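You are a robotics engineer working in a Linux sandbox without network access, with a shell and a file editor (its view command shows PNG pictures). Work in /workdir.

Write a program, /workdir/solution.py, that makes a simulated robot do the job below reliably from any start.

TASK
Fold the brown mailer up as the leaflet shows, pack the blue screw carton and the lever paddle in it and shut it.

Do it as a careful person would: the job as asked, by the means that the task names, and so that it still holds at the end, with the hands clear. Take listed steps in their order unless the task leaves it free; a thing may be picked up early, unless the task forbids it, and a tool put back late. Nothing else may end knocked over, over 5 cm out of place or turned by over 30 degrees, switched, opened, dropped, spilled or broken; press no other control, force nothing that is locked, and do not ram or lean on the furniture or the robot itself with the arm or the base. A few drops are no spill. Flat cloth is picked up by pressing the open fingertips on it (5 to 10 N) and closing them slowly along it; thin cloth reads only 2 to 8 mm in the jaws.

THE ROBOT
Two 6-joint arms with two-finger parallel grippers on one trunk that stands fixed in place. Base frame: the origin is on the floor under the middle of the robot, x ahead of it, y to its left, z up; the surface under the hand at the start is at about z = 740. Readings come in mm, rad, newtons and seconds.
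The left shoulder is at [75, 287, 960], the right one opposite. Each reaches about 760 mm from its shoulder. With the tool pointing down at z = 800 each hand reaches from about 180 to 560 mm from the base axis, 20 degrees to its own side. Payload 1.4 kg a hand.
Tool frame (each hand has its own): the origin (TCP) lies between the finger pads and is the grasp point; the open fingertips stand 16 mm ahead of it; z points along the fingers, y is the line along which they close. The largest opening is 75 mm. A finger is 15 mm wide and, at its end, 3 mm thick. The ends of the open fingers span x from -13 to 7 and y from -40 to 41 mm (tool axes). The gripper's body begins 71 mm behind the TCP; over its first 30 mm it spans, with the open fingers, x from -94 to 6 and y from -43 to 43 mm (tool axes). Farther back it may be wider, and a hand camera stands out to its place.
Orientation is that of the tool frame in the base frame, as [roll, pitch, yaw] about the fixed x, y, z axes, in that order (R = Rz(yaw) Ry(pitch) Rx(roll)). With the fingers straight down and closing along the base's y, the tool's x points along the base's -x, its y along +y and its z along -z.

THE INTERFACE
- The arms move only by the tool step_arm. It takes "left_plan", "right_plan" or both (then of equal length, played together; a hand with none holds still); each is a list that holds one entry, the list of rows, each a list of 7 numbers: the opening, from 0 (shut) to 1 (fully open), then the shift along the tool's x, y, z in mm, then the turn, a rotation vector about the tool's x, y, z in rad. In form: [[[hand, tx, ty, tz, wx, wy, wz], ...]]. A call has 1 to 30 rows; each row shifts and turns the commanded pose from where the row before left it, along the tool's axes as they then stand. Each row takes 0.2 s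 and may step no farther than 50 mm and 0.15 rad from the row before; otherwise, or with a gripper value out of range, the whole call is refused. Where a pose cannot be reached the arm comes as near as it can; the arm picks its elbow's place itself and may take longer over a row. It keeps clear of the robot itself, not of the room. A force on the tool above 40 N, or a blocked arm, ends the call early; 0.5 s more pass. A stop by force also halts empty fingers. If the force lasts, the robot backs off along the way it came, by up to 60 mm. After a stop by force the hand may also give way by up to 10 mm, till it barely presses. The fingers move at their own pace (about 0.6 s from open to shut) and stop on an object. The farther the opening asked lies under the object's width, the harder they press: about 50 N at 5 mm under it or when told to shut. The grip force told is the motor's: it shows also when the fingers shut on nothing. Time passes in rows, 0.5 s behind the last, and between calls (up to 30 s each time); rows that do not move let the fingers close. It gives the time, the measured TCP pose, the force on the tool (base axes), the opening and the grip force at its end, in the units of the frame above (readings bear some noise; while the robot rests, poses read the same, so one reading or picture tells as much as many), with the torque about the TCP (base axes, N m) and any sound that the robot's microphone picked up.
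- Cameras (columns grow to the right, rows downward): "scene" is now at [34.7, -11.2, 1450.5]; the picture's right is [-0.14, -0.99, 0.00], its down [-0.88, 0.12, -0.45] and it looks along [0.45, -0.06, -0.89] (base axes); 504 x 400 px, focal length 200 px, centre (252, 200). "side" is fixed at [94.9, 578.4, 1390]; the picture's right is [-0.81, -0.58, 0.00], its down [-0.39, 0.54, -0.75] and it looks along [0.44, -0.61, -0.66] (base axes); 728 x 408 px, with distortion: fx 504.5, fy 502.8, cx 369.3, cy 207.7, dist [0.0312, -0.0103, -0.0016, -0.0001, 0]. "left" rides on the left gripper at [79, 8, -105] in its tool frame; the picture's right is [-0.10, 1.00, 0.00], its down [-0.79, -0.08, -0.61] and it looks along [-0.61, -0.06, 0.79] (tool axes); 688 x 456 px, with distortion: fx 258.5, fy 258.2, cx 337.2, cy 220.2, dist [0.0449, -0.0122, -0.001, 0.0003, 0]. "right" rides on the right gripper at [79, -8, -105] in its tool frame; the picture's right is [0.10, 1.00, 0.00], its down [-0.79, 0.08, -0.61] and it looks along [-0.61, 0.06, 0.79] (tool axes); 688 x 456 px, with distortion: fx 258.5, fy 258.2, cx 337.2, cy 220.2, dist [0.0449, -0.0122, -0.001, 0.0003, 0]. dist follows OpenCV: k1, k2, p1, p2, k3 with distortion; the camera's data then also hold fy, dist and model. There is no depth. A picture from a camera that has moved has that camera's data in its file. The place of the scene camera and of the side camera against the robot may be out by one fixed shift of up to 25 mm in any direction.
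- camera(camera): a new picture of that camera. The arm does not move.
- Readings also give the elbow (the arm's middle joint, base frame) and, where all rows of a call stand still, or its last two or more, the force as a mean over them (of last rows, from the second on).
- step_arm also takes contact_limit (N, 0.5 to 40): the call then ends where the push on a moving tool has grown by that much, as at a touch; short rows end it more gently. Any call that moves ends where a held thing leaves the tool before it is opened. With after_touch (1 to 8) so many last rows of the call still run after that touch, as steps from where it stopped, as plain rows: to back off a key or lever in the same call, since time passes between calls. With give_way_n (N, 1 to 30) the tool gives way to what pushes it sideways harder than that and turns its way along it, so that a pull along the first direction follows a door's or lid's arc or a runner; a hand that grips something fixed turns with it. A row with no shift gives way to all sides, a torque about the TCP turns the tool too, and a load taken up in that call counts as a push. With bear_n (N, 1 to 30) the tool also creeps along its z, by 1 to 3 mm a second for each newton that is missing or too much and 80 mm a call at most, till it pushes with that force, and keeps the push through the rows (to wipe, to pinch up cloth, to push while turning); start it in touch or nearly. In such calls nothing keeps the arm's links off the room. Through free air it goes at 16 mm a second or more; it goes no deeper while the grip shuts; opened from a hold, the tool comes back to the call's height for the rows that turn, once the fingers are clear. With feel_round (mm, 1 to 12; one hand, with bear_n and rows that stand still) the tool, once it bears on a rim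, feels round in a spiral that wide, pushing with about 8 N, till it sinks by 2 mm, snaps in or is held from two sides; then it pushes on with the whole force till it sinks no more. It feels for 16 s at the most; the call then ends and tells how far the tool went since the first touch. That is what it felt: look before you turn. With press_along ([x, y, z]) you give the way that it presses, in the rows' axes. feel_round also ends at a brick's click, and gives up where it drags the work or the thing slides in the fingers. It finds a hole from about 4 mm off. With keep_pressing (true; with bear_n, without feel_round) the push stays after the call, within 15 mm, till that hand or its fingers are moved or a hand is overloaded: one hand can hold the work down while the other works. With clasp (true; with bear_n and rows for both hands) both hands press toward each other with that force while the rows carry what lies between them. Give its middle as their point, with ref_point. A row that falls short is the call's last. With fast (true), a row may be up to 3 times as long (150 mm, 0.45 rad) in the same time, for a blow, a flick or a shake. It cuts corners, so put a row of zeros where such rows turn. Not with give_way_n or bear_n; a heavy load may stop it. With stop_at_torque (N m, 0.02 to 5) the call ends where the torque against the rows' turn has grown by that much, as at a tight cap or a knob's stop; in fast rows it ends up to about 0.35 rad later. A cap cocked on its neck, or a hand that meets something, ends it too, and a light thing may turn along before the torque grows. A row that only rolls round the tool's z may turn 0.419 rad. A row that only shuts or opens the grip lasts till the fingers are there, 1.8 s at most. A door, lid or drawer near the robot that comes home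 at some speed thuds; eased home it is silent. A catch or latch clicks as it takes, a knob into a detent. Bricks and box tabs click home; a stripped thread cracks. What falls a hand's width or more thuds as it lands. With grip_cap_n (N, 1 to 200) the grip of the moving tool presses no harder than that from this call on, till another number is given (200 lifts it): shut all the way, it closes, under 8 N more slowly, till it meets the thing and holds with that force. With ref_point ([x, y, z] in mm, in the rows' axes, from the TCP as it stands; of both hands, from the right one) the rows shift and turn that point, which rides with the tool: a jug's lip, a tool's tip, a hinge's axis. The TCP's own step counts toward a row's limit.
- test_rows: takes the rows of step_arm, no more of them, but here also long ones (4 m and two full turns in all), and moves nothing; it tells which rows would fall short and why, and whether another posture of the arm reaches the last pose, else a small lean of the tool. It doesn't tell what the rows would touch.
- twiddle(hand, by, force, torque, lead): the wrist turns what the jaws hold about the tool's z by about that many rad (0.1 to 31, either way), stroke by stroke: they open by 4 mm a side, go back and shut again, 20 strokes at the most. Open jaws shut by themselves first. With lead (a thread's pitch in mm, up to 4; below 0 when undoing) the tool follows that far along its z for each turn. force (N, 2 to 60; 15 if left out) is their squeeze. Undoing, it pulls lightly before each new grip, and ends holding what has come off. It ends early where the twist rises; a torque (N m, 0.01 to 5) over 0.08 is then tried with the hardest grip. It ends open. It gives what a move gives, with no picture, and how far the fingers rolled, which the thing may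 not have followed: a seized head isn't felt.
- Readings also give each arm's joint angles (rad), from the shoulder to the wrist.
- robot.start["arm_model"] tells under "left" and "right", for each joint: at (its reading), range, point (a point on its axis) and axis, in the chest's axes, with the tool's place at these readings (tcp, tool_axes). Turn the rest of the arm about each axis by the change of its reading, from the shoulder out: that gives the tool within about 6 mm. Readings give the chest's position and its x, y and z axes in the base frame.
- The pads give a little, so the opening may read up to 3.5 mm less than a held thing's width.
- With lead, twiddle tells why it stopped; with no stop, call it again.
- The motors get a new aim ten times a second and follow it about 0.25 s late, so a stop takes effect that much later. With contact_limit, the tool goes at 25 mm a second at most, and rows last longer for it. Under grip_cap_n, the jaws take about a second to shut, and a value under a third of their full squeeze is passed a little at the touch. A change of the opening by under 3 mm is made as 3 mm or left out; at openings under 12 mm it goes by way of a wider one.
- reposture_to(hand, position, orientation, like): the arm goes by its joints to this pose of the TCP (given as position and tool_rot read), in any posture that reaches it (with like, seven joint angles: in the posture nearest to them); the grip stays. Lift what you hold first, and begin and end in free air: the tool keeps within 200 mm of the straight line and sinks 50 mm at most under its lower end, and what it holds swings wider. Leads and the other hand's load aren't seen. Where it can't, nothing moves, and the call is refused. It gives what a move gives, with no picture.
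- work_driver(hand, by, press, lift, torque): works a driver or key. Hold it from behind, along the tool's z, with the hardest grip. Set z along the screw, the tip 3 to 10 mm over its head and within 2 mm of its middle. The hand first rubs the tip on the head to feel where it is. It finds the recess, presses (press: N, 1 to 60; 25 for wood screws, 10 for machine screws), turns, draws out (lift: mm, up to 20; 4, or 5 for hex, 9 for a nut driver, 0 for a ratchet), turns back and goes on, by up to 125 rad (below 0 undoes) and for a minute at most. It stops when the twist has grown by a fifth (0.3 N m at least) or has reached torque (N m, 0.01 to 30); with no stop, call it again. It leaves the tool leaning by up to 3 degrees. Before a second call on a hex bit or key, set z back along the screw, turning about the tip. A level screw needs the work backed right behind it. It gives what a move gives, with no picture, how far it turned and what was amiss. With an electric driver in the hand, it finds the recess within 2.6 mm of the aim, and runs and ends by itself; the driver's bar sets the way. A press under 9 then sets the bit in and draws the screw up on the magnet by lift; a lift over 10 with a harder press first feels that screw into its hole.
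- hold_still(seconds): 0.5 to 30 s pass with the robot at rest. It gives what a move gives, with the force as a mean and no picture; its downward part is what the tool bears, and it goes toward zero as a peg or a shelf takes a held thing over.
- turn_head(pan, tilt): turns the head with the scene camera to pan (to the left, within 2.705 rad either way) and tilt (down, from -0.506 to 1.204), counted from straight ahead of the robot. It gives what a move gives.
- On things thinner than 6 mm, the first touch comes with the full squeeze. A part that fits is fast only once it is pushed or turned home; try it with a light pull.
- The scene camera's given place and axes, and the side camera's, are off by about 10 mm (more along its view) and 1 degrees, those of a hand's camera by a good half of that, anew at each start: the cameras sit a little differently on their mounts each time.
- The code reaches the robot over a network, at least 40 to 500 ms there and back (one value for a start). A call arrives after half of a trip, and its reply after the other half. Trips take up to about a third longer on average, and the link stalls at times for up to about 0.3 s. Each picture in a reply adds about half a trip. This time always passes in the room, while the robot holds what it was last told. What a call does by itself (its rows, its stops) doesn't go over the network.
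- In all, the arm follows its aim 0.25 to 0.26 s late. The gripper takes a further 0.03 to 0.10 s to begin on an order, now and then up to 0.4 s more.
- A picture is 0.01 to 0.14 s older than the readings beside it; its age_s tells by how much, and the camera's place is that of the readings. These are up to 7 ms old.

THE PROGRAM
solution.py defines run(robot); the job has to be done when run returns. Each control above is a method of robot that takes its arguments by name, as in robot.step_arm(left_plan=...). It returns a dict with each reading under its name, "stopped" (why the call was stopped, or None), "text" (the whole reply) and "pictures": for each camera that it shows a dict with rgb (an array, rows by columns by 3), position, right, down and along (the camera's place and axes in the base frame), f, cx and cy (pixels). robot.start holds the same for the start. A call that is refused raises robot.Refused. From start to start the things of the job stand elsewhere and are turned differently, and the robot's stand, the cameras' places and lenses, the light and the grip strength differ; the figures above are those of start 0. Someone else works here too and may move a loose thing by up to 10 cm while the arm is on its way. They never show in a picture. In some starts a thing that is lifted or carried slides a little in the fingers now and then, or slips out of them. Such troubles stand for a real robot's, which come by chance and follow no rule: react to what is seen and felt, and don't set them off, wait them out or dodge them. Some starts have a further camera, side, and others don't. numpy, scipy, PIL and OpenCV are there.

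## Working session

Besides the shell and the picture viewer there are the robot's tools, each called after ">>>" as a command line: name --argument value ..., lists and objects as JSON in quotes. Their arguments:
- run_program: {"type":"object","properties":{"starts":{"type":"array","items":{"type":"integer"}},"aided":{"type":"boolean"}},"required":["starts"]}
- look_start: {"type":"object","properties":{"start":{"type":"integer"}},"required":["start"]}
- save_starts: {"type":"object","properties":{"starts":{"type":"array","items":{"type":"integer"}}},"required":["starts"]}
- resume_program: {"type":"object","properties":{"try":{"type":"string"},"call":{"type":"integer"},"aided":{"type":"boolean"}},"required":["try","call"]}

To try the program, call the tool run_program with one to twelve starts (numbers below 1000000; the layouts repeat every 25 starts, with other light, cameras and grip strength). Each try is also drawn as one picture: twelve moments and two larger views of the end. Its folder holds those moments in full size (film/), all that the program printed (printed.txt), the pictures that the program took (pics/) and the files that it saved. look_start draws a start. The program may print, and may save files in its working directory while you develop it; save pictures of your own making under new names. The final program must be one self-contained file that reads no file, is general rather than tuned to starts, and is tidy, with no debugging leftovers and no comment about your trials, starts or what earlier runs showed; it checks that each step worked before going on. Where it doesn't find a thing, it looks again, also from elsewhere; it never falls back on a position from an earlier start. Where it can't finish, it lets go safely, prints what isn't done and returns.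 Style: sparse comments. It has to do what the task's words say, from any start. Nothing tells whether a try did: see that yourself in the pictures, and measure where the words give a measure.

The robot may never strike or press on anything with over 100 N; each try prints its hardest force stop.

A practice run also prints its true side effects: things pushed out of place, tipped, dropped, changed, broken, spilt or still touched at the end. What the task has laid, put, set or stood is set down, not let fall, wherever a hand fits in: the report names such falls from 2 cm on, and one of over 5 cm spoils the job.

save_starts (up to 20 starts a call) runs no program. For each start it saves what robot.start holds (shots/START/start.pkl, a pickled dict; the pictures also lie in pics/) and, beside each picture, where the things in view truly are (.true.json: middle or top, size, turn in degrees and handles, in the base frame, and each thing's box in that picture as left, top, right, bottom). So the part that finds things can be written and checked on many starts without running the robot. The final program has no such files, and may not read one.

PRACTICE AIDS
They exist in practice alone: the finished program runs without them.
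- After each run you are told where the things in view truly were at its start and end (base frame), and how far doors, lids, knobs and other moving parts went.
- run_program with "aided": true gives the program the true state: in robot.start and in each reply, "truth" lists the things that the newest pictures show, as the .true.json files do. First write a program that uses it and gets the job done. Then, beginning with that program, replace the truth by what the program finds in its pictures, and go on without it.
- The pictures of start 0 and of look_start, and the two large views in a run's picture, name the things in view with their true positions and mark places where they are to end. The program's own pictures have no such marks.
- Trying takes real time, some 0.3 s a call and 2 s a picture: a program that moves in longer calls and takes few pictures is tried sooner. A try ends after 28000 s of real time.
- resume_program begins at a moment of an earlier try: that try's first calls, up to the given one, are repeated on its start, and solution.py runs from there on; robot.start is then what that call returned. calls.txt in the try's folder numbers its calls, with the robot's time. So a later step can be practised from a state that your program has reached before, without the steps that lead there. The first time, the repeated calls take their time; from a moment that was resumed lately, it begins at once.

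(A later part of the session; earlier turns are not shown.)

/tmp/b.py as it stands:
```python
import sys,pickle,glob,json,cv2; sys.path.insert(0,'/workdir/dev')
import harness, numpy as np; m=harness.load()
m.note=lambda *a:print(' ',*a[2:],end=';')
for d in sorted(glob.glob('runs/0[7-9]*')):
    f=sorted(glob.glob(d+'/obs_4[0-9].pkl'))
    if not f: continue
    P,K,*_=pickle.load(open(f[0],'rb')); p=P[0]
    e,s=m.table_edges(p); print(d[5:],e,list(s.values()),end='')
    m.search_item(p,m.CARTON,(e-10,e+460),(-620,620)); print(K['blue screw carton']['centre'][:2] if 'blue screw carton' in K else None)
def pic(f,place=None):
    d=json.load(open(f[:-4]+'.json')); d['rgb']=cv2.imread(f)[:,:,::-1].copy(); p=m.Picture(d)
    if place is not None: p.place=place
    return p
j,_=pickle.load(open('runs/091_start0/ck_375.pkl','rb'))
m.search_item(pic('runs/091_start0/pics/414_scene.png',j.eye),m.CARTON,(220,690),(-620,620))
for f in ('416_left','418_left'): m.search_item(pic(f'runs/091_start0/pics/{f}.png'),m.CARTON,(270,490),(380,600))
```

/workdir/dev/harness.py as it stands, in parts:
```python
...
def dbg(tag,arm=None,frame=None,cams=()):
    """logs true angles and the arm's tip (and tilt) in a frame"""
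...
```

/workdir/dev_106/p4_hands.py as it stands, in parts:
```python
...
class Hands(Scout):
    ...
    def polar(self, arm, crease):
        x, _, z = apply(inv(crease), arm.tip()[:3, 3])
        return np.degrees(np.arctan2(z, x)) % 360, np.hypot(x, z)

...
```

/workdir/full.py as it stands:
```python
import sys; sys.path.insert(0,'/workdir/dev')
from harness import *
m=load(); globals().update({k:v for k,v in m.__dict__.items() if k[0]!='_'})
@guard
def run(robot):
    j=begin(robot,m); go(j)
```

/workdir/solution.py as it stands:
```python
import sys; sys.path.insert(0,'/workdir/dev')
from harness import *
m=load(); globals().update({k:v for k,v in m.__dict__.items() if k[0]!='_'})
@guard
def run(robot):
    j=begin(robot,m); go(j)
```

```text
truly, at the start (base frame, mm): brown mailer middle [338.0, -75.0, 741.0], turned -67.0 degrees; blue screw carton middle [257.0, 211.0, 750.0], turned -113.0 degrees; brown mailer inside top [342.0, -73.0, 743.0], turned -67.0 degrees; lever paddle middle [513.0, -335.0, 748.0], turned -167.0 degrees; brown mailer left outer wall middle [288.0, 41.0, 741.0], turned to -0.0 degrees (shut 90.0, open 0.0); brown mailer left wall top middle [274.0, 74.0, 741.0], turned to 0.0 degrees (shut 90.0, open 0.0); brown mailer left inner wall middle [260.0, 106.0, 741.0], turned to 0.0 degrees (shut 90.0, open 0.0); brown mailer left front ear middle [212.0, -4.0, 741.0], turned to -0.0 degrees (shut 90.0, open 0.0); brown mailer left back ear middle [373.0, 66.0, 741.0], turned to 0.0 degrees (shut 90.0, open 0.0); brown mailer front wall middle [257.0, -110.0, 741.0], turned to 0.0 degrees (shut 90.0, open 0.0); brown mailer back wall middle [420.0, -39.0, 741.0], turned to -0.0 degrees (shut 90.0, open 0.0); brown mailer left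 lid wing middle [458.0, 93.0, 741.0], turned to 0.0 degrees (shut 90.0, open 0.0); brown mailer lid middle [500.0, -4.0, 741.0], turned to -0.0 degrees (shut 90.0, open 0.0); brown mailer right front ear middle [304.0, -215.0, 741.0], turned to -0.0 degrees (shut 90.0, open 0.0); brown mailer right outer wall middle [388.0, -190.0, 741.0], turned to -0.0 degrees (shut 90.0, open 0.0); brown mailer right back ear middle [464.0, -145.0, 741.0], turned to 0.0 degrees (shut 90.0, open 0.0)
truly, at the end (base frame, mm): brown mailer middle [338.0, -75.0, 741.0], turned -67.0 degrees; blue screw carton middle [257.0, 211.0, 750.0], turned -113.0 degrees; brown mailer inside top [342.0, -73.0, 743.0], turned -67.0 degrees; lever paddle middle [513.0, -335.0, 748.0], turned -167.0 degrees; brown mailer right front ear middle [304.0, -215.0, 741.0], turned to -0.0 degrees (shut 90.0, open 0.0); brown mailer right inner wall middle [417.0, -255.0, 741.0], turned to 0.0 degrees (shut 90.0, open 0.0); brown mailer right wall top middle [403.0, -223.0, 741.0], turned to 0.0 degrees (shut 90.0, open 0.0); brown mailer right outer wall middle [388.0, -190.0, 741.0], turned to -0.0 degrees (shut 90.0, open 0.0); brown mailer front wall middle [257.0, -110.0, 741.0], turned to 0.0 degrees (shut 90.0, open 0.0); brown mailer left inner wall middle [260.0, 106.0, 741.0], turned to 0.0 degrees (shut 90.0, open 0.0); brown mailer right back ear middle [464.0, -145.0, 741.0], turned to 0.0 degrees (shut 90.0, open 0.0); brown mailer left wall top middle [274.0, 74.0, 741.0], turned to 0.0 degrees (shut 90.0, open 0.0)
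truly, parts that move: brown mailer left outer wall turns from 90 (shut) to 0 (open) degrees: -0 at the start, -0 to -0 on the way, -0 at the end; brown mailer left wall top turns from 90 (shut) to 0 (open) degrees: 0 at the start, 0 to 0 on the way, 0 at the end; brown mailer left inner wall turns from 90 (shut) to 0 (open) degrees: 0 at the start, 0 to 0 on the way, 0 at the end; brown mailer left front ear turns from 90 (shut) to 0 (open) degrees: -0 at the start, -0 to -0 on the way, -0 at the end; brown mailer left back ear turns from 90 (shut) to 0 (open) degrees: 0 at the start, 0 to 0 on the way, 0 at the end; brown mailer front wall turns from 90 (shut) to 0 (open) degrees: 0 at the start, 0 to 0 on the way, 0 at the end; brown mailer back wall turns from 90 (shut) to 0 (open) degrees: -0 at the start, -0 to -0 on the way, -0 at the end; brown mailer left lid wing turns from 90 (shut) to 0 (open) degrees: 0 at the start, 0 to 0 on the way, 0 at the end

start 60: the program ran to its end; ended at 1012 s after 492 calls; force stops 0; side effects: none; picture: runs/107_start60/film.png
truly, at the start (base frame, mm): brown mailer middle [544.0, -71.0, 741.0], turned 136.0 degrees; blue screw carton middle [516.0, 201.0, 750.0], turned 173.0 degrees; brown mailer inside top [541.0, -74.0, 743.0], turned 136.0 degrees; lever paddle middle [454.0, -538.0, 748.0], turned -157.0 degrees; brown mailer tuck flap middle [363.0, -258.0, 741.0], turned to -0.0 degrees (shut 90.0, open 0.0); brown mailer right inner wall middle [402.0, 66.0, 741.0], turned to 0.0 degrees (shut 90.0, open 0.0); brown mailer left lid wing middle [497.0, -272.0, 741.0], turned to 0.0 degrees (shut 90.0, open 0.0); brown mailer right wall top middle [428.0, 42.0, 741.0], turned to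 0.0 degrees (shut 90.0, open 0.0)
truly, at the end (base frame, mm): brown mailer middle [487.0, -17.0, 741.0], turned -86.0 degrees; blue screw carton middle [483.0, 17.0, 753.0], turned 179.0 degrees; brown mailer inside top [491.0, -17.0, 743.0], turned -86.0 degrees; lever paddle middle [496.0, -53.0, 751.0], turned -178.0 degrees; brown mailer right front ear middle [462.0, -109.0, 773.0], turned to 89.5 degrees (shut 90.0, open 0.0); brown mailer right wall top middle [493.0, -107.0, 807.0], turned to 84.6 degrees (shut 90.0, open 0.0); brown mailer right outer wall middle [494.0, -111.0, 774.0], turned to 89.6 degrees (shut 90.0, open 0.0)
truly, parts that move: brown mailer tuck flap turns from 90 (shut) to 0 (open) degrees: -0 at the start, -0 to 129.3 on the way, 88.1 at the end; brown mailer right inner wall turns from 90 (shut) to 0 (open) degrees: 0 at the start, 0 to 114.8 on the way, 94.8 at the end; brown mailer left lid wing turns from 90 (shut) to 0 (open) degrees: 0 at the start, -0.4 to 172 on the way, 103.2 at the end; brown mailer right wall top turns from 90 (shut) to 0 (open) degrees: 0 at the start, -0.1 to 86.1 on the way, 84.6 at the end; brown mailer lid turns from 90 (shut) to 0 (open) degrees: -0 at the start, -41.8 to 91.5 on the way, 91.5 at the end; brown mailer right lid wing turns from 90 (shut) to 0 (open) degrees: 0 at the start, -0.3 to 172 on the way, 103.2 at the end; brown mailer left back ear turns from 90 (shut) to 0 (open) degrees: 0 at the start, -30.3 to 172 on the way, 89.5 at the end; brown mailer back wall turns from 90 (shut) to 0 (open) degrees: -0 at the start, -0 to 147.6 on the way, 90.9 at the end
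```

```bash
cd /workdir; python b.py 12; for s in 59 69; do echo; echo "--- $s"; cut -c1-170 runs/107_start$s/log.txt | head -40; done
```

```text
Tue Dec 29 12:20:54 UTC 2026
107_start69 
  FAILED calibrate the arms left hand out of reach, approached as far as the arm can: row 2 (row 2: the arm would meet the robot's body; short by 18.0 m
 
  FAILED calibrate the arms left hand out of reach, approached as far as the arm can: row 2 (row 2: the arm would meet the robot's body; short by 18.0 m
 
  FAILED calibrate the arms left hand out of reach, approached as far as the arm can: row 2 (row 2: the arm would meet the robot's body; short by 19.0 m
 
  FAILED calibrate the arms left hand out of reach, approached as far as the arm can: row 2 (row 2: the arm would meet the robot's body; short by 20.0 m
 
  FAILED calibrate the arms left hand out of reach, approached as far as the arm can: row 2 (row 2: the arm would meet the robot's body; short by 20.0 m
 
  ~~~~~~~~^^^^^^^^^^^^^^^
  File "/workdir/dev/p5_job.py", line 822, in ensure
  raise Failed(f"could not {what}")
  prog.Failed: could not calibrate the arms

107_start59 
  FAILED move the screw carton aside the screw carton is no longer where it was
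 [0.0@113 x2] 
  FAILED move the lever paddle aside the lever paddle is out of reach
 
  FAILED move the lever paddle aside the lever paddle is out of reach
 
  FAILED move the lever paddle aside the lever paddle is out of reach
 
  FAILED move the lever paddle aside the lever paddle is out of reach
 
  FAILED move the lever paddle aside the lever paddle is out of reach
 
  ~~~~~~~~^^^^^^^
  File "/workdir/dev/p5_job.py", line 822, in ensure
  raise Failed(f"could not {what}")
  prog.Failed: could not move the lever paddle aside

107_start61 [2@195 45] [3@220 47] [4@254 30] [5@460 25 86 x4] 
  ABORT back 24.9

107_start63 [2@160 44 F1] [3@181 48] [4@205 29] [5@246 82 -21] [6@284 91 82] [7@311 88 77] [8@379 90 81 62 83] [9@444 86 82 63 89] [10@547 86 93 90] [11@637 89 91 90 85] [12@669] [13@702] [14@800 172 103 53 43] [15@842 92 88 103 103]
107_start57 [2@142 45] [3@163 47] [4@190 28] [5@232 81 -21] [6@272 92 81] [7@301 88 77] [8@371 88 81 66 82] [9@443 87 82 65 87] [10@557 83 96 90 F1] [11@638 89 91 90 82] 
  FAILED pack the screw carton the hand has lost its load
 [12@695 x2] [13@729] [14@825 172 103 59 41] [15@869 92 88 103 103]
107_start67 [2@172 49] [3@192 49] [4@217 28] [5@258 82 -22] [6@298 91 82] [7@327 87 74] [8@397 90 85 70 86] [9@466 88 82 65 86] [10@588 82 97 90] [11@665 89 90 90 82] [12@698] 
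  FAILED pack the lever paddle the jaws missed the lever paddle
 [13@757 x2] [14@859 172 103 56 43] [15@902 92 88 103 103]
107_start55 [2@180 45 F1] [3@203 48] [4@231 29] [5@273 82 -21] [6@314 91 82] [7@344 88 79] [8@415 90 82 68 82] [9@487 86 82 66 86] [10@594 89 90 90] [11@676 87 93 90 89] [12@706] [13@740] [14@840 172 103 66 43] [15@882 92 88 103 103]
107_start66 [2@164 47 F1] [3@187 47] [4@216 27] [5@259 82 -22] [6@299 91 82] [7@329 88 78] [8@401 91 81 64 82] [9@472 86 84 61 88] [10@581 90 89 90] [11@681 84 95 90 90] 
  FAILED pack the screw carton the jaws missed the screw carton
 [12@741 x2] [13@776] [14@879 172 103 68 42] [15@925 92 88 103 103]
107_start65 [2@150 45] [3@174 46] [4@200 28] [5@244 83 -23] [6@286 92 82] [7@316 87 80] [8@388 89 81 71 84] [9@463 87 83 66 89] [10@577 90 90 90] [11@678 89 90 90 89 F1] [12@710] [13@751] [14@854 172 103 69 43] [15@902 92 88 103 103]
107_start64 [2@190 36 F1] [3@213 48] [4@242 29] [5@287 82 -21] [6@329 92 82] [7@359 87 79] [8@432 90 83 69 87] [9@506 86 83 66 88] [10@630 90 90 90] [11@711 90 90 90 89] [12@748] [13@782] [14@888 172 103 66 43] [15@934 92 88 103 103]
107_start60 [2@193 44] [3@218 49] [4@245 29] [5@292 83 -21] [6@337 92 83] [7@368 85 77] [8@448 91 82 69 87] [9@526 88 82 64 88] [10@649 86 93 90] [11@739 90 89 90 85] [12@780] 
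  FAILED pack the lever paddle the hand has lost its load
 [13@854 x2] [14@965 172 103 71 42] [15@1012 92 88 103 103]
107_start68 [2@207 40] [3@232 48] [4@264 30] [5@312 86 -25] [6@358 92 86] [7@388 88 83] [8@469 92 82 77 82] [9@543 86 85 66 89] 
  FAILED roll the right side the side flap stays flat
 [10@797 93 87 90 x2] [11@887 84 95 90 92] 
  FAILED pack the screw carton the hand has lost its load
 [12@971 x2] [13@1009] [14@1121 172 103 67 43] [15@1171 92 88 103 103]

--- 59
== find the flat mailer call 0 t 0.0
== calibrate the arms call 3 t 3.4
#42 obs err [ 12.8 -31.5] 0.6 moved [-0.5 -0.1] -0.0 share 51  | 
calibration [ -3.1   2.    3.2  11.   -9.    0.6  -0.4   5.2  17.8  -2.7 -13.6 -61.   -0.7  -0.9  -6.8  -3.7   2.6  -7.4   2.6   1.4  -2. ] [  3.1  -2.   -1.9  -5.6  -1.3
gauge [-11.2  -0.4] -0.2 edge 182.0
== cal call 43 t 63.9
STEP 0.0
== move the screw carton aside call 43 t 63.9
search screw carton 90 [415. 198.] 164.0
search screw carton 39 [357.5 208. ] 168.0
FAILED move the screw carton aside the screw carton is no longer where it was
#54 obs err [-0. -0.] -0.0 moved [-0. -0.] -0.0 share 90  | 
== move the screw carton aside call 54 t 87.3
search screw carton 86 [325. 210.] 164.0
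search screw carton 92 [327.5 209.5] 168.0
#63 pinched screw carton | box 0 0 0 |  | tip 77 -279 9 off -0 -3 0 F -1 3 -11 o49 g8
#67 set | box 0 0 0 |  | tip 24 -532 12 off -0 -0 3 F -1 -2 -10 o48 g13
search screw carton 79 [388. 459.] 176.0
END 0.0@113
STEP 0.2
== move the lever paddle aside call 71 t 113.3
search lever paddle 86 [ 259. -423.] -168.0
FAILED move the lever paddle aside the lever paddle is out of reach
#80 obs err [0.1 0. ] -0.0 moved [0.1 0. ] 0.0 share 89  | 
== move the lever paddle aside call 80 t 127.7
search lever paddle 85 [ 259. -423.] -168.0
FAILED move the lever paddle aside the lever paddle is out of reach
#89 obs err [ 0.1 -0. ] -0.0 moved [-0. -0.] -0.0 share 90  | 
== move the lever paddle aside call 89 t 142.4
search lever paddle 85 [ 259. -423.] -164.0
FAILED move the lever paddle aside the lever paddle is out of reach
#98 obs err [0.1 0. ] 0.0 moved [0. 0.] 0.0 share 90  | 
== move the lever paddle aside call 98 t 156.7
search lever paddle 85 [ 256. -423.] -164.0
FAILED move the lever paddle aside the lever paddle is out of reach
#107 obs err [ 0. -0.] -0.0 moved [-0. -0.] -0.0 share 91  | 
== move the lever paddle aside call 107 t 171.1
search lever paddle 85 [ 259. -423.] -168.0
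FAILED move the lever paddle aside the lever paddle is out of reach
#116 obs err [ 0.1 -0. ] -0.0 moved [0.1 0. ] -0.0 share 91  | 

--- 69
== find the flat mailer call 0 t 0.0
== calibrate the arms call 3 t 4.5
  [ 20 left hand out of reach, approached as far as the arm can : row 9 (row 9: the arm would meet the robot's body; short by 18.0 mm and 0.122 rad) ]
  [ 22 left hand out of reach, approached as far as the arm can : row 2 (row 2: the arm would meet the robot's body; short by 16.0 mm and 0.052 rad) ]
  [ 24 left hand out of reach, approached as far as the arm can : row 2 (row 2: the arm would meet the robot's body; short by 18.0 mm and 0.035 rad) ]
FAILED calibrate the arms left hand out of reach, approached as far as the arm can: row 2 (row 2: the arm would meet the robot's body; short by 18.0 mm and 0.035 rad)
== calibrate the arms call 31 t 50.7
  [ 48 left hand out of reach, approached as far as the arm can : row 9 (row 9: the arm would meet the robot's body; short by 20.0 mm and 0.122 rad) ]
  [ 50 left hand out of reach, approached as far as the arm can : row 2 (row 2: the arm would meet the robot's body; short by 15.0 mm and 0.052 rad) ]
  [ 52 left hand out of reach, approached as far as the arm can : row 2 (row 2: the arm would meet the robot's body; short by 18.0 mm and 0.035 rad) ]
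FAILED calibrate the arms left hand out of reach, approached as far as the arm can: row 2 (row 2: the arm would meet the robot's body; short by 18.0 mm and 0.035 rad)
== calibrate the arms call 59 t 96.0
  [ 76 left hand out of reach, approached as far as the arm can : row 9 (row 9: the arm would meet the robot's body; short by 20.0 mm and 0.122 rad) ]
  [ 78 left hand out of reach, approached as far as the arm can : row 2 (row 2: the arm would meet the robot's body; short by 16.0 mm and 0.052 rad) ]
  [ 80 left hand out of reach, approached as far as the arm can : row 2 (row 2: the arm would meet the robot's body; short by 19.0 mm and 0.035 rad) ]
FAILED calibrate the arms left hand out of reach, approached as far as the arm can: row 2 (row 2: the arm would meet the robot's body; short by 19.0 mm and 0.035 rad)
== calibrate the arms call 87 t 141.2
  [ 104 left hand out of reach, approached as far as the arm can : row 9 (row 9: the arm would meet the robot's body; short by 19.0 mm and 0.122 rad) ]
  [ 106 left hand out of reach, approached as far as the arm can : row 2 (row 2: the arm would meet the robot's body; short by 18.0 mm and 0.052 rad) ]
  [ 108 left hand out of reach, approached as far as the arm can : row 2 (row 2: the arm would meet the robot's body; short by 20.0 mm and 0.035 rad) ]
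FAILED calibrate the arms left hand out of reach, approached as far as the arm can: row 2 (row 2: the arm would meet the robot's body; short by 20.0 mm and 0.035 rad)
== calibrate the arms call 115 t 186.2
  [ 132 left hand out of reach, approached as far as the arm can : row 9 (row 9: the arm would meet the robot's body; short by 17.0 mm and 0.122 rad) ]
  [ 134 left hand out of reach, approached as far as the arm can : row 2 (row 2: the arm would meet the robot's body; short by 15.0 mm and 0.052 rad) ]
  [ 136 left hand out of reach, approached as far as the arm can : row 2 (row 2: the arm would meet the robot's body; short by 20.0 mm and 0.035 rad) ]
FAILED calibrate the arms left hand out of reach, approached as far as the arm can: row 2 (row 2: the arm would meet the robot's body; short by 20.0 mm and 0.035 rad)
Traceback (most recent call last):
  File "/workdir/dev/harness.py", line 69, in run
    try: f(robot)
         ~^^^^^^^
  File "solution.py", line 6, in run
    j=begin(robot,m); go(j)
                      ~~^^^
  File "/workdir/dev/harness.py", line 113, in go
    if first<0: j.ensure(*j.steps()[0]); j.ensure(*j.steps()[1]); gauge(j); mark(j,'cal')
                                         ~~~~~~~~^^^^^^^^^^^^^^^
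  File "/workdir/dev/p5_job.py", line 822, in ensure
    raise Failed(f"could not {what}")
prog.Failed: could not calibrate the arms
```

```bash
cd /workdir; python b.py 107_61 3-5 170 | head -90
```

```text
== turn the mailer sideways call 93 t 194.9
bring right 12 12 20 1
#95 astride | box 1 1 0 |  | tip 27 2 14 off -2 2 2 F 2 1 -6 o75 g0
#97 pinched front wall | box 0 7 0 tilt 2 | back=2 front=86 | tip -27 -54 31 off 1 4 4 F -4 19 -2 o2 g36
#98 brought | box 85 -136 48 tilt 3 |  | tip 108 -200 32 off -1 7 1 F 2 -6 -6 o2 g35
#102 obs err [-1.3 -0.2] -0.6 moved [8.2 0.6] -1.9 share 86 front:47/47 | front=47
END 3@220 47
== lift the tuck flap call 102 t 220.2
#104 obs err [-1.3 -0.3] -0.6 moved [-0.  -0.1] 0.0 share 85  | 
squeeze -2.5 67.9
#113 stroke | box 2 1 1 | tuck flap=43 | tip 25 0 19 off -3 0 -2 F -20 -24 -29 o63 g8
squeeze -2.5 63.9
#116 stroke | box 2 3 1 | tuck flap=65 | tip 23 -0 19 off -3 -0 -2 F -12 -11 -28 o57 g9
END 4@254 30
== raise the back wall call 118 t 254.0
#125 obs err [-1.  -0.9] -0.4 moved [1.  2.4] 0.2 share 70  | tuck flap=30
#129 up | box 1 1 0 | back=48 lid=112 tuck flap=-29 | tip -1 10 66 off 8 -0 15 F -16 -7 -13 o0 g41
#131 flatten [154.  71.] | box 1 -0 0 | back=56 Lwing=-6 lid=138 Rwing=-6 tuck flap=-85 | tip -64 5 31 off 0 -0 -0 F -5 0 -13 o0 g41
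#132 flatten [157.  71.] | box 1 -0 0 | Lwing=-8 Rwing=-8 | tip -65 7 28 off -2 2 -3 F -6 -1 -17 o0 g41
#133 flatten [158.  71.] | box 1 -0 0 |  | tip -66 7 27 off -0 0 -1 F -6 0 -18 o0 g41
#134 flatten [158.  71.] | box 1 -0 0 | Lwing=-10 lid=140 Rwing=-10 | tip -65 7 26 off 0 -0 -0 F -6 0 -18 o0 g41
#135 flatten [158.  70.] | box 1 -0 0 |  | tip -65 7 26 off 0 -1 -0 F -6 1 -18 o0 g40
#140 obs err [-2.  -1.1] -0.2 moved [-0.7 -2.2] 1.3 share 70 back:50/24 lid:39/85 tuck flap:27/-37 Rbe:-10/0 Lbe:-37/0 | back=24 lid=85 tuck flap=-37
== raise the back wall call 140 t 304.2
#147 obs err [-2.1 -1.2] -0.1 moved [-0.1 -0.1] 0.1 share 59  | 
#151 up | box 2 1 0 | back=33 lid=133 tuck flap=-49 | tip -13 14 56 off -4 4 5 F -8 -11 -8 o0 g41
#153 flatten [156.  71.] | box 2 1 0 | back=55 Lwing=-8 lid=139 Rwing=-8 tuck flap=-90 | tip -65 11 29 off -4 1 -1 F -4 -2 -13 o0 g40
#154 flatten [157.  71.] | box 2 1 0 |  | tip -65 11 27 off -0 1 -2 F -6 1 -17 o0 g41
#155 flatten [158.  70.] | box 2 1 0 | Lwing=-10 Rwing=-10 | tip -65 11 27 off 0 -0 -1 F -6 0 -18 o0 g41
#156 flatten [158.  70.] | box 2 1 0 |  | tip -65 11 27 off 0 -0 -0 F -6 0 -18 o0 g41
#157 flatten [158.  70.] | box 2 1 0 |  | tip -65 11 26 off 0 -0 -0 F -6 0 -18 o0 g41
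#162 obs err [-1.3 -0.8] -0.2 moved [4.9 0.7] 2.9 share 63 back:70/24 lid:9/86 tuck flap:17/-41 Rbe:-34/0 Lbe:-58/0 | back=24 lid=86 tuck flap=-41
== raise the back wall call 162 t 356.4
#169 obs err [-1.3 -1. ] -0.2 moved [-0.1 -0.2] 0.0 share 52  | 
#173 up | box 1 1 0 | back=34 lid=133 tuck flap=-51 | tip -14 13 56 off -5 3 5 F -8 -11 -8 o0 g41
#175 flatten [154.  69.] | box 1 1 0 | back=55 Lwing=-8 lid=139 Rwing=-8 tuck flap=-90 | tip -63 10 30 off -0 1 -0 F -6 -2 -13 o0 g41
#176 flatten [156.  68.] | box 1 1 0 |  | tip -62 11 28 off 0 0 -2 F -7 0 -17 o0 g41
#177 flatten [156.  68.] | box 1 1 0 | Lwing=-10 Rwing=-10 | tip -62 11 28 off 0 -0 -0 F -6 1 -17 o0 g41
#178 flatten [156.  68.] | box 1 1 0 |  | tip -63 11 27 off -1 0 -0 F -6 1 -17 o0 g40
#179 flatten [156.  68.] | box 1 1 0 |  | tip -63 11 27 off 0 -0 -0 F -6 1 -17 o0 g41
#184 obs err [-1.8 -0.1] 0.0 moved [ 1.7 -4. ] 0.2 share 63 back:72/25 lid:6/86 tuck flap:22/-44 Rbe:-34/0 Lbe:-61/0 | back=25 lid=86 tuck flap=-44
== raise the back wall call 184 t 408.2
#191 obs err [-1.6 -0.4] -0.0 moved [ 0.3 -0.3] -0.1 share 49  | 
#195 up | box 2 0 0 | back=34 lid=132 tuck flap=-49 | tip -13 11 57 off -4 1 6 F -9 -12 -9 o0 g41
#197 flatten [154.  70.] | box 2 0 0 | back=55 Lwing=-8 lid=139 Rwing=-8 tuck flap=-90 | tip -63 9 31 off -1 0 1 F -4 1 -13 o0 g41
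#198 flatten [156.  68.] | box 2 0 0 |  | tip -62 9 28 off 1 0 -3 F -7 0 -16 o0 g41
#199 flatten [156.  68.] | box 2 0 0 | Lwing=-10 Rwing=-10 | tip -62 9 28 off 0 -0 -0 F -6 1 -17 o0 g41
#200 flatten [156.  68.] | box 2 0 0 |  | tip -62 9 28 off -0 0 -0 F -6 1 -17 o0 g41
#201 flatten [156.  68.] | box 2 0 0 |  | tip -62 9 28 off -1 0 -0 F -6 1 -17 o0 g41
#206 obs err [-1.8 -0.9] 0.0 moved [-1.2 -2.5] -0.9 share 64 back:72/25 lid:5/86 tuck flap:19/-44 Rbe:-34/0 Lbe:-61/0 | back=25 front=46 lid=86 tuck flap=-44
END 5@460 25 86
ABORT back 24.9
== end call 206 t 460.4
```

```bash
cd /workdir; grep -h " up |" runs/10[0-7]*/log.txt | cut -c1-130 | head -70; grep -l " up |" runs/107*/log.txt | head -1
```

```text
#125 up | box 1 1 1 | back=104 tuck flap=29 | tip -10 11 48 off -1 1 -3 F -8 -12 -6 o0 g39
#117 up | box 1 -0 0 | back=99 tuck flap=27 | tip -7 9 46 off 2 -1 -5 F -9 -7 -5 o0 g44
#128 up | box -0 0 -0 | back=104 | tip -11 9 49 off -2 -1 -3 F -7 -6 -6 o0 g40
#140 up | box -0 1 -0 | back=98 lid=6 | tip -5 14 45 off 4 4 -6 F -9 -10 -6 o0 g37
#132 up | box 0 1 -1 | back=98 lid=7 | tip -6 -10 47 off 3 -0 -4 F -11 15 -6 o0 g42
#147 up | box -0 1 -1 | back=101 | tip -6 13 46 off 3 3 -5 F -11 -14 -7 o0 g42
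#137 up | box -0 0 -0 | back=99 | tip -7 11 49 off 2 1 -2 F -10 -10 -9 o0 g38
#144 up | box -0 -1 -0 | back=104 lid=12 | tip -12 -9 50 off -2 1 -2 F -7 5 -5 o0 g34
#145 up | box 1 0 0 | back=105 lid=9 | tip -15 9 61 off -6 -1 9 F -8 -10 -10 o0 g43
#132 up | box -2 -0 -0 | back=107 | tip -14 -9 53 off -5 1 2 F -8 13 -8 o0 g45
#132 up | box -0 1 0 | back=107 lid=6 | tip -15 -11 54 off -6 -1 2 F -8 13 -7 o0 g38
#142 up | box 0 0 0 | back=107 | tip -14 10 55 off -5 -0 4 F -7 -14 -8 o0 g36
#140 up | box 1 -0 -0 | back=106 lid=4 | tip -16 10 62 off -7 0 10 F -9 -12 -11 o0 g33
#121 up | box 0 -0 -0 | back=100 | tip -6 11 46 off 3 1 -5 F -9 -10 -6 o0 g45
#131 up | box -0 -1 0 | back=103 lid=10 | tip -10 -9 49 off -1 1 -2 F -8 7 -7 o0 g37
#129 up | box 1 1 0 | back=48 lid=112 tuck flap=-29 | tip -1 10 66 off 8 -0 15 F -16 -7 -13 o0 g41
#151 up | box 2 1 0 | back=33 lid=133 tuck flap=-49 | tip -13 14 56 off -4 4 5 F -8 -11 -8 o0 g41
#173 up | box 1 1 0 | back=34 lid=133 tuck flap=-51 | tip -14 13 56 off -5 3 5 F -8 -11 -8 o0 g41
#195 up | box 2 0 0 | back=34 lid=132 tuck flap=-49 | tip -13 11 57 off -4 1 6 F -9 -12 -9 o0 g41
#132 up | box 1 1 0 | back=99 lid=9 | tip -6 -7 48 off 3 3 -4 F -10 8 -7 o0 g38
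#138 up | box -1 -0 -0 | back=101 lid=9 | tip -7 -10 45 off 2 0 -7 F -9 6 -4 o0 g46
#118 up | box -1 1 -0 | back=106 | tip -14 11 52 off -5 1 1 F -7 -9 -7 o0 g38
#125 up | box 1 0 0 | back=106 lid=7 tuck flap=29 | tip -12 7 47 off -3 -3 -4 F -6 -3 -4 o0 g43
#136 up | box 0 0 0 | back=108 lid=2 | tip -16 10 52 off -7 0 1 F -5 -7 -6 o0 g40
#137 up | box -0 1 -0 | back=104 | tip -10 10 48 off -1 0 -3 F -8 -12 -6 o0 g39
runs/107_start55/log.txt
```

```bash
cd /workdir; ls runs/107_start61/ | head -50; python b.py 107_68 10 150 | head -40
```

```text
calls.txt
ck_0.pkl
ck_102.pkl
ck_118.pkl
ck_140.pkl
ck_162.pkl
ck_184.pkl
ck_206.pkl
ck_3.pkl
ck_43.pkl
ck_45.pkl
ck_65.pkl
ck_67.pkl
ck_69.pkl
ck_93.pkl
film
film.png
log.txt
obs_102.pkl
obs_104.pkl
obs_125.pkl
obs_140.pkl
obs_147.pkl
obs_162.pkl
obs_169.pkl
obs_184.pkl
obs_191.pkl
obs_206.pkl
obs_42.pkl
obs_71.pkl
obs_93.pkl
pics
printed.txt
sheet0.jpg
sheet1.jpg
solution.py
== roll the right side call 238 t 543.4
#247 obs err [1.2 0.3] 0.5 moved [0.1 0.3] -0.0 share 78  | 
squeeze -2.5 69.4
#254 stroke | box -1 -0 -1 |  | tip 20 3 17 off -10 3 -2 F -14 9 -27 o56 g0
squeeze -4.2 64.0
#257 stroke | box -1 -0 -1 |  | tip 25 2 17 off -2 2 -2 F -14 7 -26 o50 g0
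#260 obs err [1.1 0.2] 0.5 moved [-0.2 -0.1] -0.1 share 78 Rinner:1/0 | 
#262 obs err [1.2 0.3] 0.5 moved [0.1 0. ] 0.0 share 79  | 
squeeze -5.9 61.6
#269 stroke | box -1 -0 -0 |  | tip 30 2 17 off 3 2 -1 F -13 7 -25 o48 g0
#272 obs err [1.2 0.2] 0.5 moved [-0. -0.] -0.0 share 79 Rinner:1/0 | 
#274 obs err [1.2 0.2] 0.5 moved [ 0.1 -0. ] 0.0 share 79  | 
squeeze -2.5 67.5
#281 stroke | box -1 -0 -0 | Rinner=33 | tip 26 3 20 off -3 3 0 F -14 7 -28 o64 g10
#284 obs err [1.3 0.3] 0.5 moved [0.1 0.1] 0.0 share 80 Rinner:8/10 | Rinner=10
FAILED roll the right side the side flap stays flat
#291 obs err [ 1.2 -0. ] 0.8 moved [-5.2  1.6] -0.7 share 92 Rinner:9/10 Rbe:87/86 Lbe:94/92 tuck flap:25/22 back:67/66 lid:-24/-25 front:96/89 Rfe:82
== roll the right side call 291 t 649.8
#300 obs err [1.  0.2] 0.7 moved [-0.2  0.3] -0.1 share 78  | 
squeeze -2.5 66.7
#309 stroke | box -1 -0 -1 | Rinner=41 | tip 25 1 19 off -4 1 0 F -13 8 -28 o64 g9
squeeze -2.5 66.7
#312 stroke | box -1 -0 -1 | Rinner=43 | tip 25 1 20 off -4 1 0 F -12 6 -28 o62 g8
#315 obs err [1.1 0.3] 0.7 moved [0.1 0. ] 0.0 share 80 Rinner:14/16 | Rinner=16
#319 pinched ear | box 1 -0 -1 | Lbe=90 | tip -90 44 41 off -0 2 -2 F -1 -1 -5 o2 g18
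#320 righted | box 4 -10 4 | back=92 Lbe=84 | tip -92 9 31 off -2 -15 1 F -2 -6 -4 o3 g16
#325 obs err [0.7 0. ] 0.6 moved [  4.8 -10. ] 4.9 share 76 back:94/92 | 
#328 pinched ear | box -1 -0 -1 | Rfe=90 | tip 90 -29 35 off 0 2 -1 F 0 -2 -6 o2 g18
#329 righted | box -1 1 0 | front=92 | tip 91 -25 33 off 1 -2 3 F -5 15 -7 o3 g15
#332 obs err [1.8 0.2] 0.3 moved [1.2 1.2] 0.7 share 55  | Rfe=85
#336 over | box -2 1 -0 | Rbe=90 Rfe=90 Rinner=58 Router=90 Rrim=24 | tip -16 28 68 off -1 -2 4 F -6 5 4 o52 g1
#337 in | box -2 1 1 | Rinner=105 Rrim=27 | tip -19 35 30 off -2 2 5 F -7 7 -13 o49 g1
#338 press 12 3 0 -21 lean -22 | box -2 1 1 | Rinner=108 | tip -18 31 24 off -0 -3 -3 F -11 8 -15 o49 g0
#339 press 18 8 0 -18 lean -20 | box -2 1 1 | Rinner=88 Rrim=50 | tip -19 30 21 off -3 -2 1 F -15 8 -25 o49 g0
#340 press 20 12 0 -15 lean -17 | box -2 1 1 | Rinner=73 Rrim=67 | tip -20 31 21 off -3 0 3 F -20 10 -25 o50 g4
#341 press 20 12 0 -14 lean -15 | box -2 1 1 |  | tip -19 31 20 off 1 1 4 F -24 12 -27 o50 g4
#344 pinched side wall | box -1 -4 2 | back=90 Lbe=79 Rinner=114 | tip 89 27 23 off -1 -4 -3 F 8 -4 7 o9 g31
#345 press 8 0 0 None lean -2 | box -1 -5 2 |  | tip -4 26 20 off 0 -1 2 F -2 8 -18 o9 g32
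#346 press 16 2 2 None lean -2 | box -1 -4 2 tilt 1 |  | tip -3 25 19 off 1 -1 2 F -3 8 -25 o9 g31
#347 press 23 5 3 None lean -3 | box -1 -4 2 tilt 1 |  | tip 0 23 16 off 3 -2 -1 F -7 10 -31 o9 g32
```

```bash
cd /workdir; cat mres.py; cat res.sh | head -20; sed -n 115,132p runs/107_start61/calls.txt
```

```text
"""mres.py RUN_START:CALL:FIRST[-LAST] ... : a stub that resumes any of these moments (told apart by the robot's time)"""
import sys,re
table={}
for a in sys.argv[1:]:
    rs,call,steps=a.split(':'); r,s=rs.split('_'); lo,hi=(steps.split('-')+['99'])[:2]
    L=open(f'/workdir/runs/{int(r):03d}_start{s}/log.txt').read()
    t=float(re.search(rf'^== .* call {call} t ([\d.]+)',L,re.M)[1]); table[t]=((int(r),int(call),f'start{s}'),float(lo),float(hi))
src=open('/workdir/full.py').read().replace("j=begin(robot,m); go(j)",f"T={table}; ck,lo,hi=T[min(T,key=lambda t:abs(t-robot.start['time_s']))]; j=begin(robot,m,ck); go(j,lo,hi)")
open('/workdir/solution.py','w').write(src); print(table)
#!/bin/bash
# res.sh RUN CALL START FIRST [LAST]
sed "s/j=begin(robot,m); go(j)/j=begin(robot,m,($1,$2,$3)); go(j,$4,${5:-99})/" full.py > solution.py
115 245.7 s step_arm
116 248.6 s step_arm
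117 251.6 s step_arm
118 254.0 s step_arm
119 257.4 s step_arm
120 259.4 s step_arm
121 261.4 s step_arm
122 262.8 s step_arm
123 264.2 s step_arm
124 265.6 s step_arm
125 266.1 s camera
126 269.7 s step_arm
127 272.1 s step_arm
128 274.2 s step_arm
129 280.6 s step_arm
130 283.5 s step_arm
131 285.1 s step_arm
132 286.6 s step_arm
```

View /workdir/runs/107_start61/sheet0.jpg

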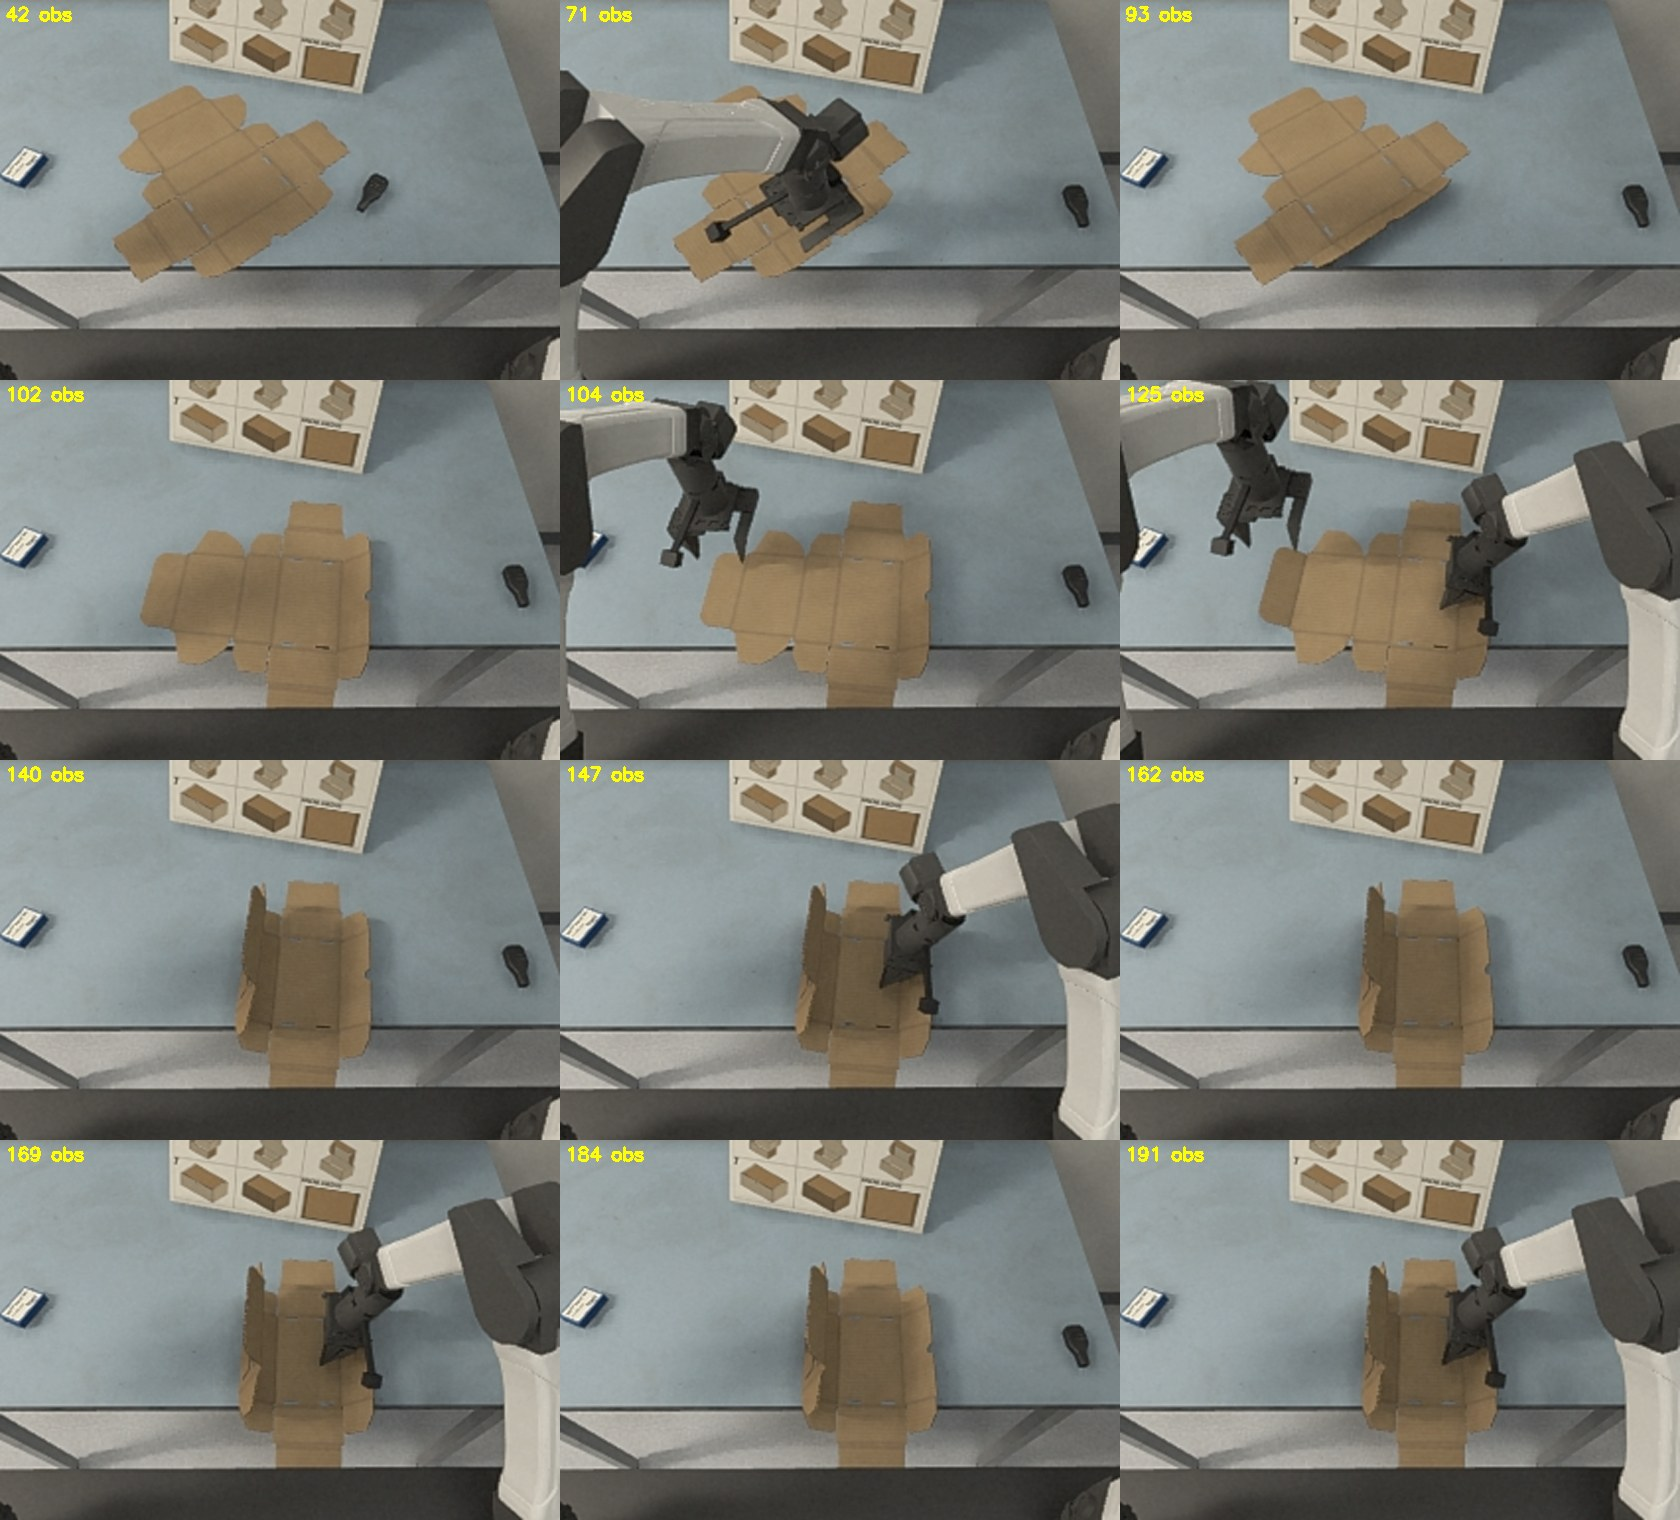

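```bash
cd /workdir; grep -h "== raise the back" runs/107_start63/log.txt runs/107_start68/log.txt; cat > exp.py <<'E'
"""exp.py PATCHFILE RUN_START:CALL:STEPS ... : a resume stub with a patch applied"""
import sys,os
os.system('python mres.py '+' '.join(sys.argv[2:]))
s=open('/workdir/solution.py').read().replace('@guard',open(sys.argv[1]).read()+'\n@guard')
open('/workdir/solution.py','w').write(s)
E
cat > /tmp/pa.py <<'E'
sw=m.Hands.sweep
def sweep(self,arm,crease,stations,orient,stiffness,step=14,rest=1):
    if len(stations)!=9: return sw(self,arm,crease,stations,orient,stiffness,step,rest)
    for a,b in zip(stations,stations[1:]):
        sw(self,arm,crease,[a,b],orient,stiffness,step,0); dbg(f'st {b[1:]} {np.round(self.polar(arm,crease))}',arm,crease)
m.Hands.sweep=sweep
E
python exp.py /tmp/pa.py 107_61:118:5-5 107_63:$(grep -h -m1 "== raise the back" runs/107_start63/log.txt | awk '{print $7}'):5-5
```

```text
== raise the back wall call 121 t 205.3
== raise the back wall call 126 t 263.8
{254.0: ((107, 118, 'start61'), 5.0, 5.0), 205.3: ((107, 121, 'start63'), 5.0, 5.0)}
```

>>> resume_program --try "107_start61" --call 118 --aided true

```text
start 61: the program ran to its end; ended at 312 s after 29 calls; force stops 0; side effects: none; picture: runs/108_start61/film.png
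truly, at the start (base frame, mm): brown mailer middle [441.0, 52.0, 741.0], turned -54.0 degrees; blue screw carton middle [494.0, 451.0, 750.0], turned -24.0 degrees; brown mailer inside top [445.0, 55.0, 743.0], turned -54.0 degrees; lever paddle middle [436.0, -191.0, 748.0], turned -34.0 degrees; brown mailer front wall middle [370.0, 0.0, 741.0], turned to 0.0 degrees (shut 90.0, open 0.0); brown mailer left wall top middle [346.0, 183.0, 741.0], turned to -0.0 degrees (shut 90.0, open 0.0); brown mailer left inner wall middle [325.0, 211.0, 741.0], turned to -0.0 degrees (shut 90.0, open 0.0); brown mailer right front ear middle [439.0, -92.0, 741.0], turned to -0.0 degrees (shut 90.0, open 0.0); brown mailer left outer wall middle [367.0, 154.0, 741.0], turned to -0.0 degrees (shut 90.0, open 0.0); brown mailer left back ear middle [444.0, 197.0, 741.0], turned to 0.0 degrees (shut 90.0, open 0.0); brown mailer left front ear middle [303.0, 93.0, 741.0], turned to -0.0 degrees (shut 90.0, open 0.0); brown mailer right outer wall middle [516.0, -49.0, 741.0], turned to -0.0 degrees (shut 90.0, open 0.0); brown mailer left lid wing middle [521.0, 242.0, 741.0], turned to 0.0 degrees (shut 90.0, open 0.0); brown mailer right wall top middle [537.0, -78.0, 741.0], turned to 0.0 degrees (shut 90.0, open 0.0); brown mailer back wall middle [513.0, 105.0, 741.0], turned to -0.0 degrees (shut 90.0, open 0.0); brown mailer right inner wall middle [558.0, -106.0, 741.0], turned to 0.0 degrees (shut 90.0, open 0.0)
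truly, at the end (base frame, mm): brown mailer middle [381.0, -73.0, 741.0], turned -6.0 degrees; blue screw carton middle [494.0, 451.0, 750.0], turned -24.0 degrees; brown mailer inside top [382.0, -69.0, 743.0], turned -6.0 degrees; lever paddle middle [408.0, -453.0, 748.0], turned 1.0 degrees; brown mailer left front ear middle [258.0, -138.0, 764.0], turned to 0.0 degrees (shut 90.0, open 0.0); brown mailer front wall middle [373.0, -151.0, 765.0], turned to 47.1 degrees (shut 90.0, open 0.0); brown mailer right front ear middle [487.0, -163.0, 764.0], turned to 0.0 degrees (shut 90.0, open 0.0); brown mailer tuck flap middle [394.0, 46.0, 931.0], turned to 22.0 degrees (shut 90.0, open 0.0); brown mailer left lid wing middle [285.0, 28.0, 854.0], turned to 0.1 degrees (shut 90.0, open 0.0)
truly, parts that move: brown mailer front wall turns from 90 (shut) to 0 (open) degrees: 0 at the start, 0 to 89.9 on the way, 47.1 at the end; brown mailer left wall top turns from 90 (shut) to 0 (open) degrees: -0 at the start, -0 to -0 on the way, -0 at the end; brown mailer left inner wall turns from 90 (shut) to 0 (open) degrees: -0 at the start, -0 to -0 on the way, -0 at the end; brown mailer right front ear turns from 90 (shut) to 0 (open) degrees: -0 at the start, -0 to -0 on the way, 0 at the end; brown mailer left outer wall turns from 90 (shut) to 0 (open) degrees: -0 at the start, -0.3 to 0.1 on the way, -0.3 at the end; brown mailer left back ear turns from 90 (shut) to 0 (open) degrees: 0 at the start, -31 to 0 on the way, -14.5 at the end; brown mailer left front ear turns from 90 (shut) to 0 (open) degrees: -0 at the start, -0 to -0 on the way, 0 at the end; brown mailer right outer wall turns from 90 (shut) to 0 (open) degrees: -0 at the start, -0 to 0.1 on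 the way, 0 at the end
```

```bash
cd /workdir; d=$(ls -td runs/* | head -1); echo $d; cut -c1-150 $d/log.txt | head -20
```

```text
runs/108_start61
STEP 5
== raise the back wall call 118 t 254.0
#125 obs err [-1.1 -0.9] -0.4 moved [0.9 2.5] 0.1 share 70  | front=47 tuck flap=30
#129 st (8, 205) [  8. 205.] | box 1 1 0 | back=2 lid=3 tuck flap=34 | tip 204 11 27 off 1 1 -1 F -8 13 7 o0 g41
#130 st (20, 196) [ 18. 197.] | box 1 1 0 | back=9 lid=8 tuck flap=37 | tip 187 10 62 off 3 -0 -5 F -9 16 7 o0 g41
#131 st (32, 188) [ 30. 190.] | box 1 1 0 | back=17 lid=14 tuck flap=39 | tip 165 9 95 off 5 -1 -5 F -10 16 4 o0 g42
#132 st (48, 178) [ 47. 177.] | box 1 1 0 | back=38 tuck flap=33 | tip 121 9 129 off 2 -1 -3 F -8 18 2 o0 g41
#133 st (66, 165) [ 66. 172.] | box 1 1 0 | back=58 tuck flap=31 | tip 71 10 157 off 3 -0 6 F -8 15 -2 o0 g41
#134 st (76, 110) [ 75. 109.] | box 1 1 0 | back=70 | tip 28 11 105 off 2 1 -2 F -5 5 -7 o0 g41
#135 st (82, 60) [82. 64.] | box 1 1 0 | back=84 lid=7 | tip 9 10 64 off 1 0 4 F -7 4 -9 o0 g41
#136 st (100, 52) [107.  63.] | box 1 1 0 | back=108 | tip -18 10 60 off -9 -0 9 F -5 -4 -8 o0 g42
#136 up | box 1 1 0 |  | tip -18 10 60 off -9 -0 9 F -5 -4 -8 o0 g42
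#138 flatten [147.  49.] | box 1 1 0 | back=147 Lbe=-28 lid=-42 Rbe=-28 tuck flap=11 | tip -41 13 27 off -1 -0 -1 F -7 3 -13 o0 g41
#139 flatten [148.  49.] | box 1 1 0 |  | tip -42 13 26 off -1 0 -1 F -10 1 -18 o0 g41
#140 flatten [148.  49.] | box 1 1 0 |  | tip -42 13 26 off 0 0 -0 F -10 1 -19 o0 g41
#141 flatten [148.  49.] | box 1 1 0 | Lbe=-30 Rbe=-30 | tip -42 13 26 off 0 0 -0 F -10 1 -19 o0 g41
#142 flatten [148.  49.] | box 1 1 0 |  | tip -42 12 26 off 0 -1 -0 F -10 1 -18 o0 g42
#147 obs err [-1.5 -1.4] -0.3 moved [-0.3 -0.6] 0.1 share 81 back:83/83 lid:-21/-22 tuck flap:23/22 Rbe:-30/-14 Lbe:-14/-14 | back=83 Lbe=-14 lid=-22 
END 5@311 83 -22
== end call 147 t 311.4
```

```bash
cd /workdir; cat > /tmp/pa.py <<'E'
sw=m.Hands.sweep
def sweep(self,arm,crease,stations,orient,stiffness,step=14,rest=1):
    if len(stations)!=9: return sw(self,arm,crease,stations,orient,stiffness,step,rest)
    for S in (stations[:7],stations[6:8],stations[7:]):
        sw(self,arm,crease,S,orient,stiffness,step,0); dbg(f'st {S[-1][1:]} {np.round(self.polar(arm,crease))}',arm,crease)
    raise SystemError
m.Hands.sweep=sweep
E
python exp.py /tmp/pa.py 107_61:118:5-5
```

```text
{254.0: ((107, 118, 'start61'), 5.0, 5.0)}
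```

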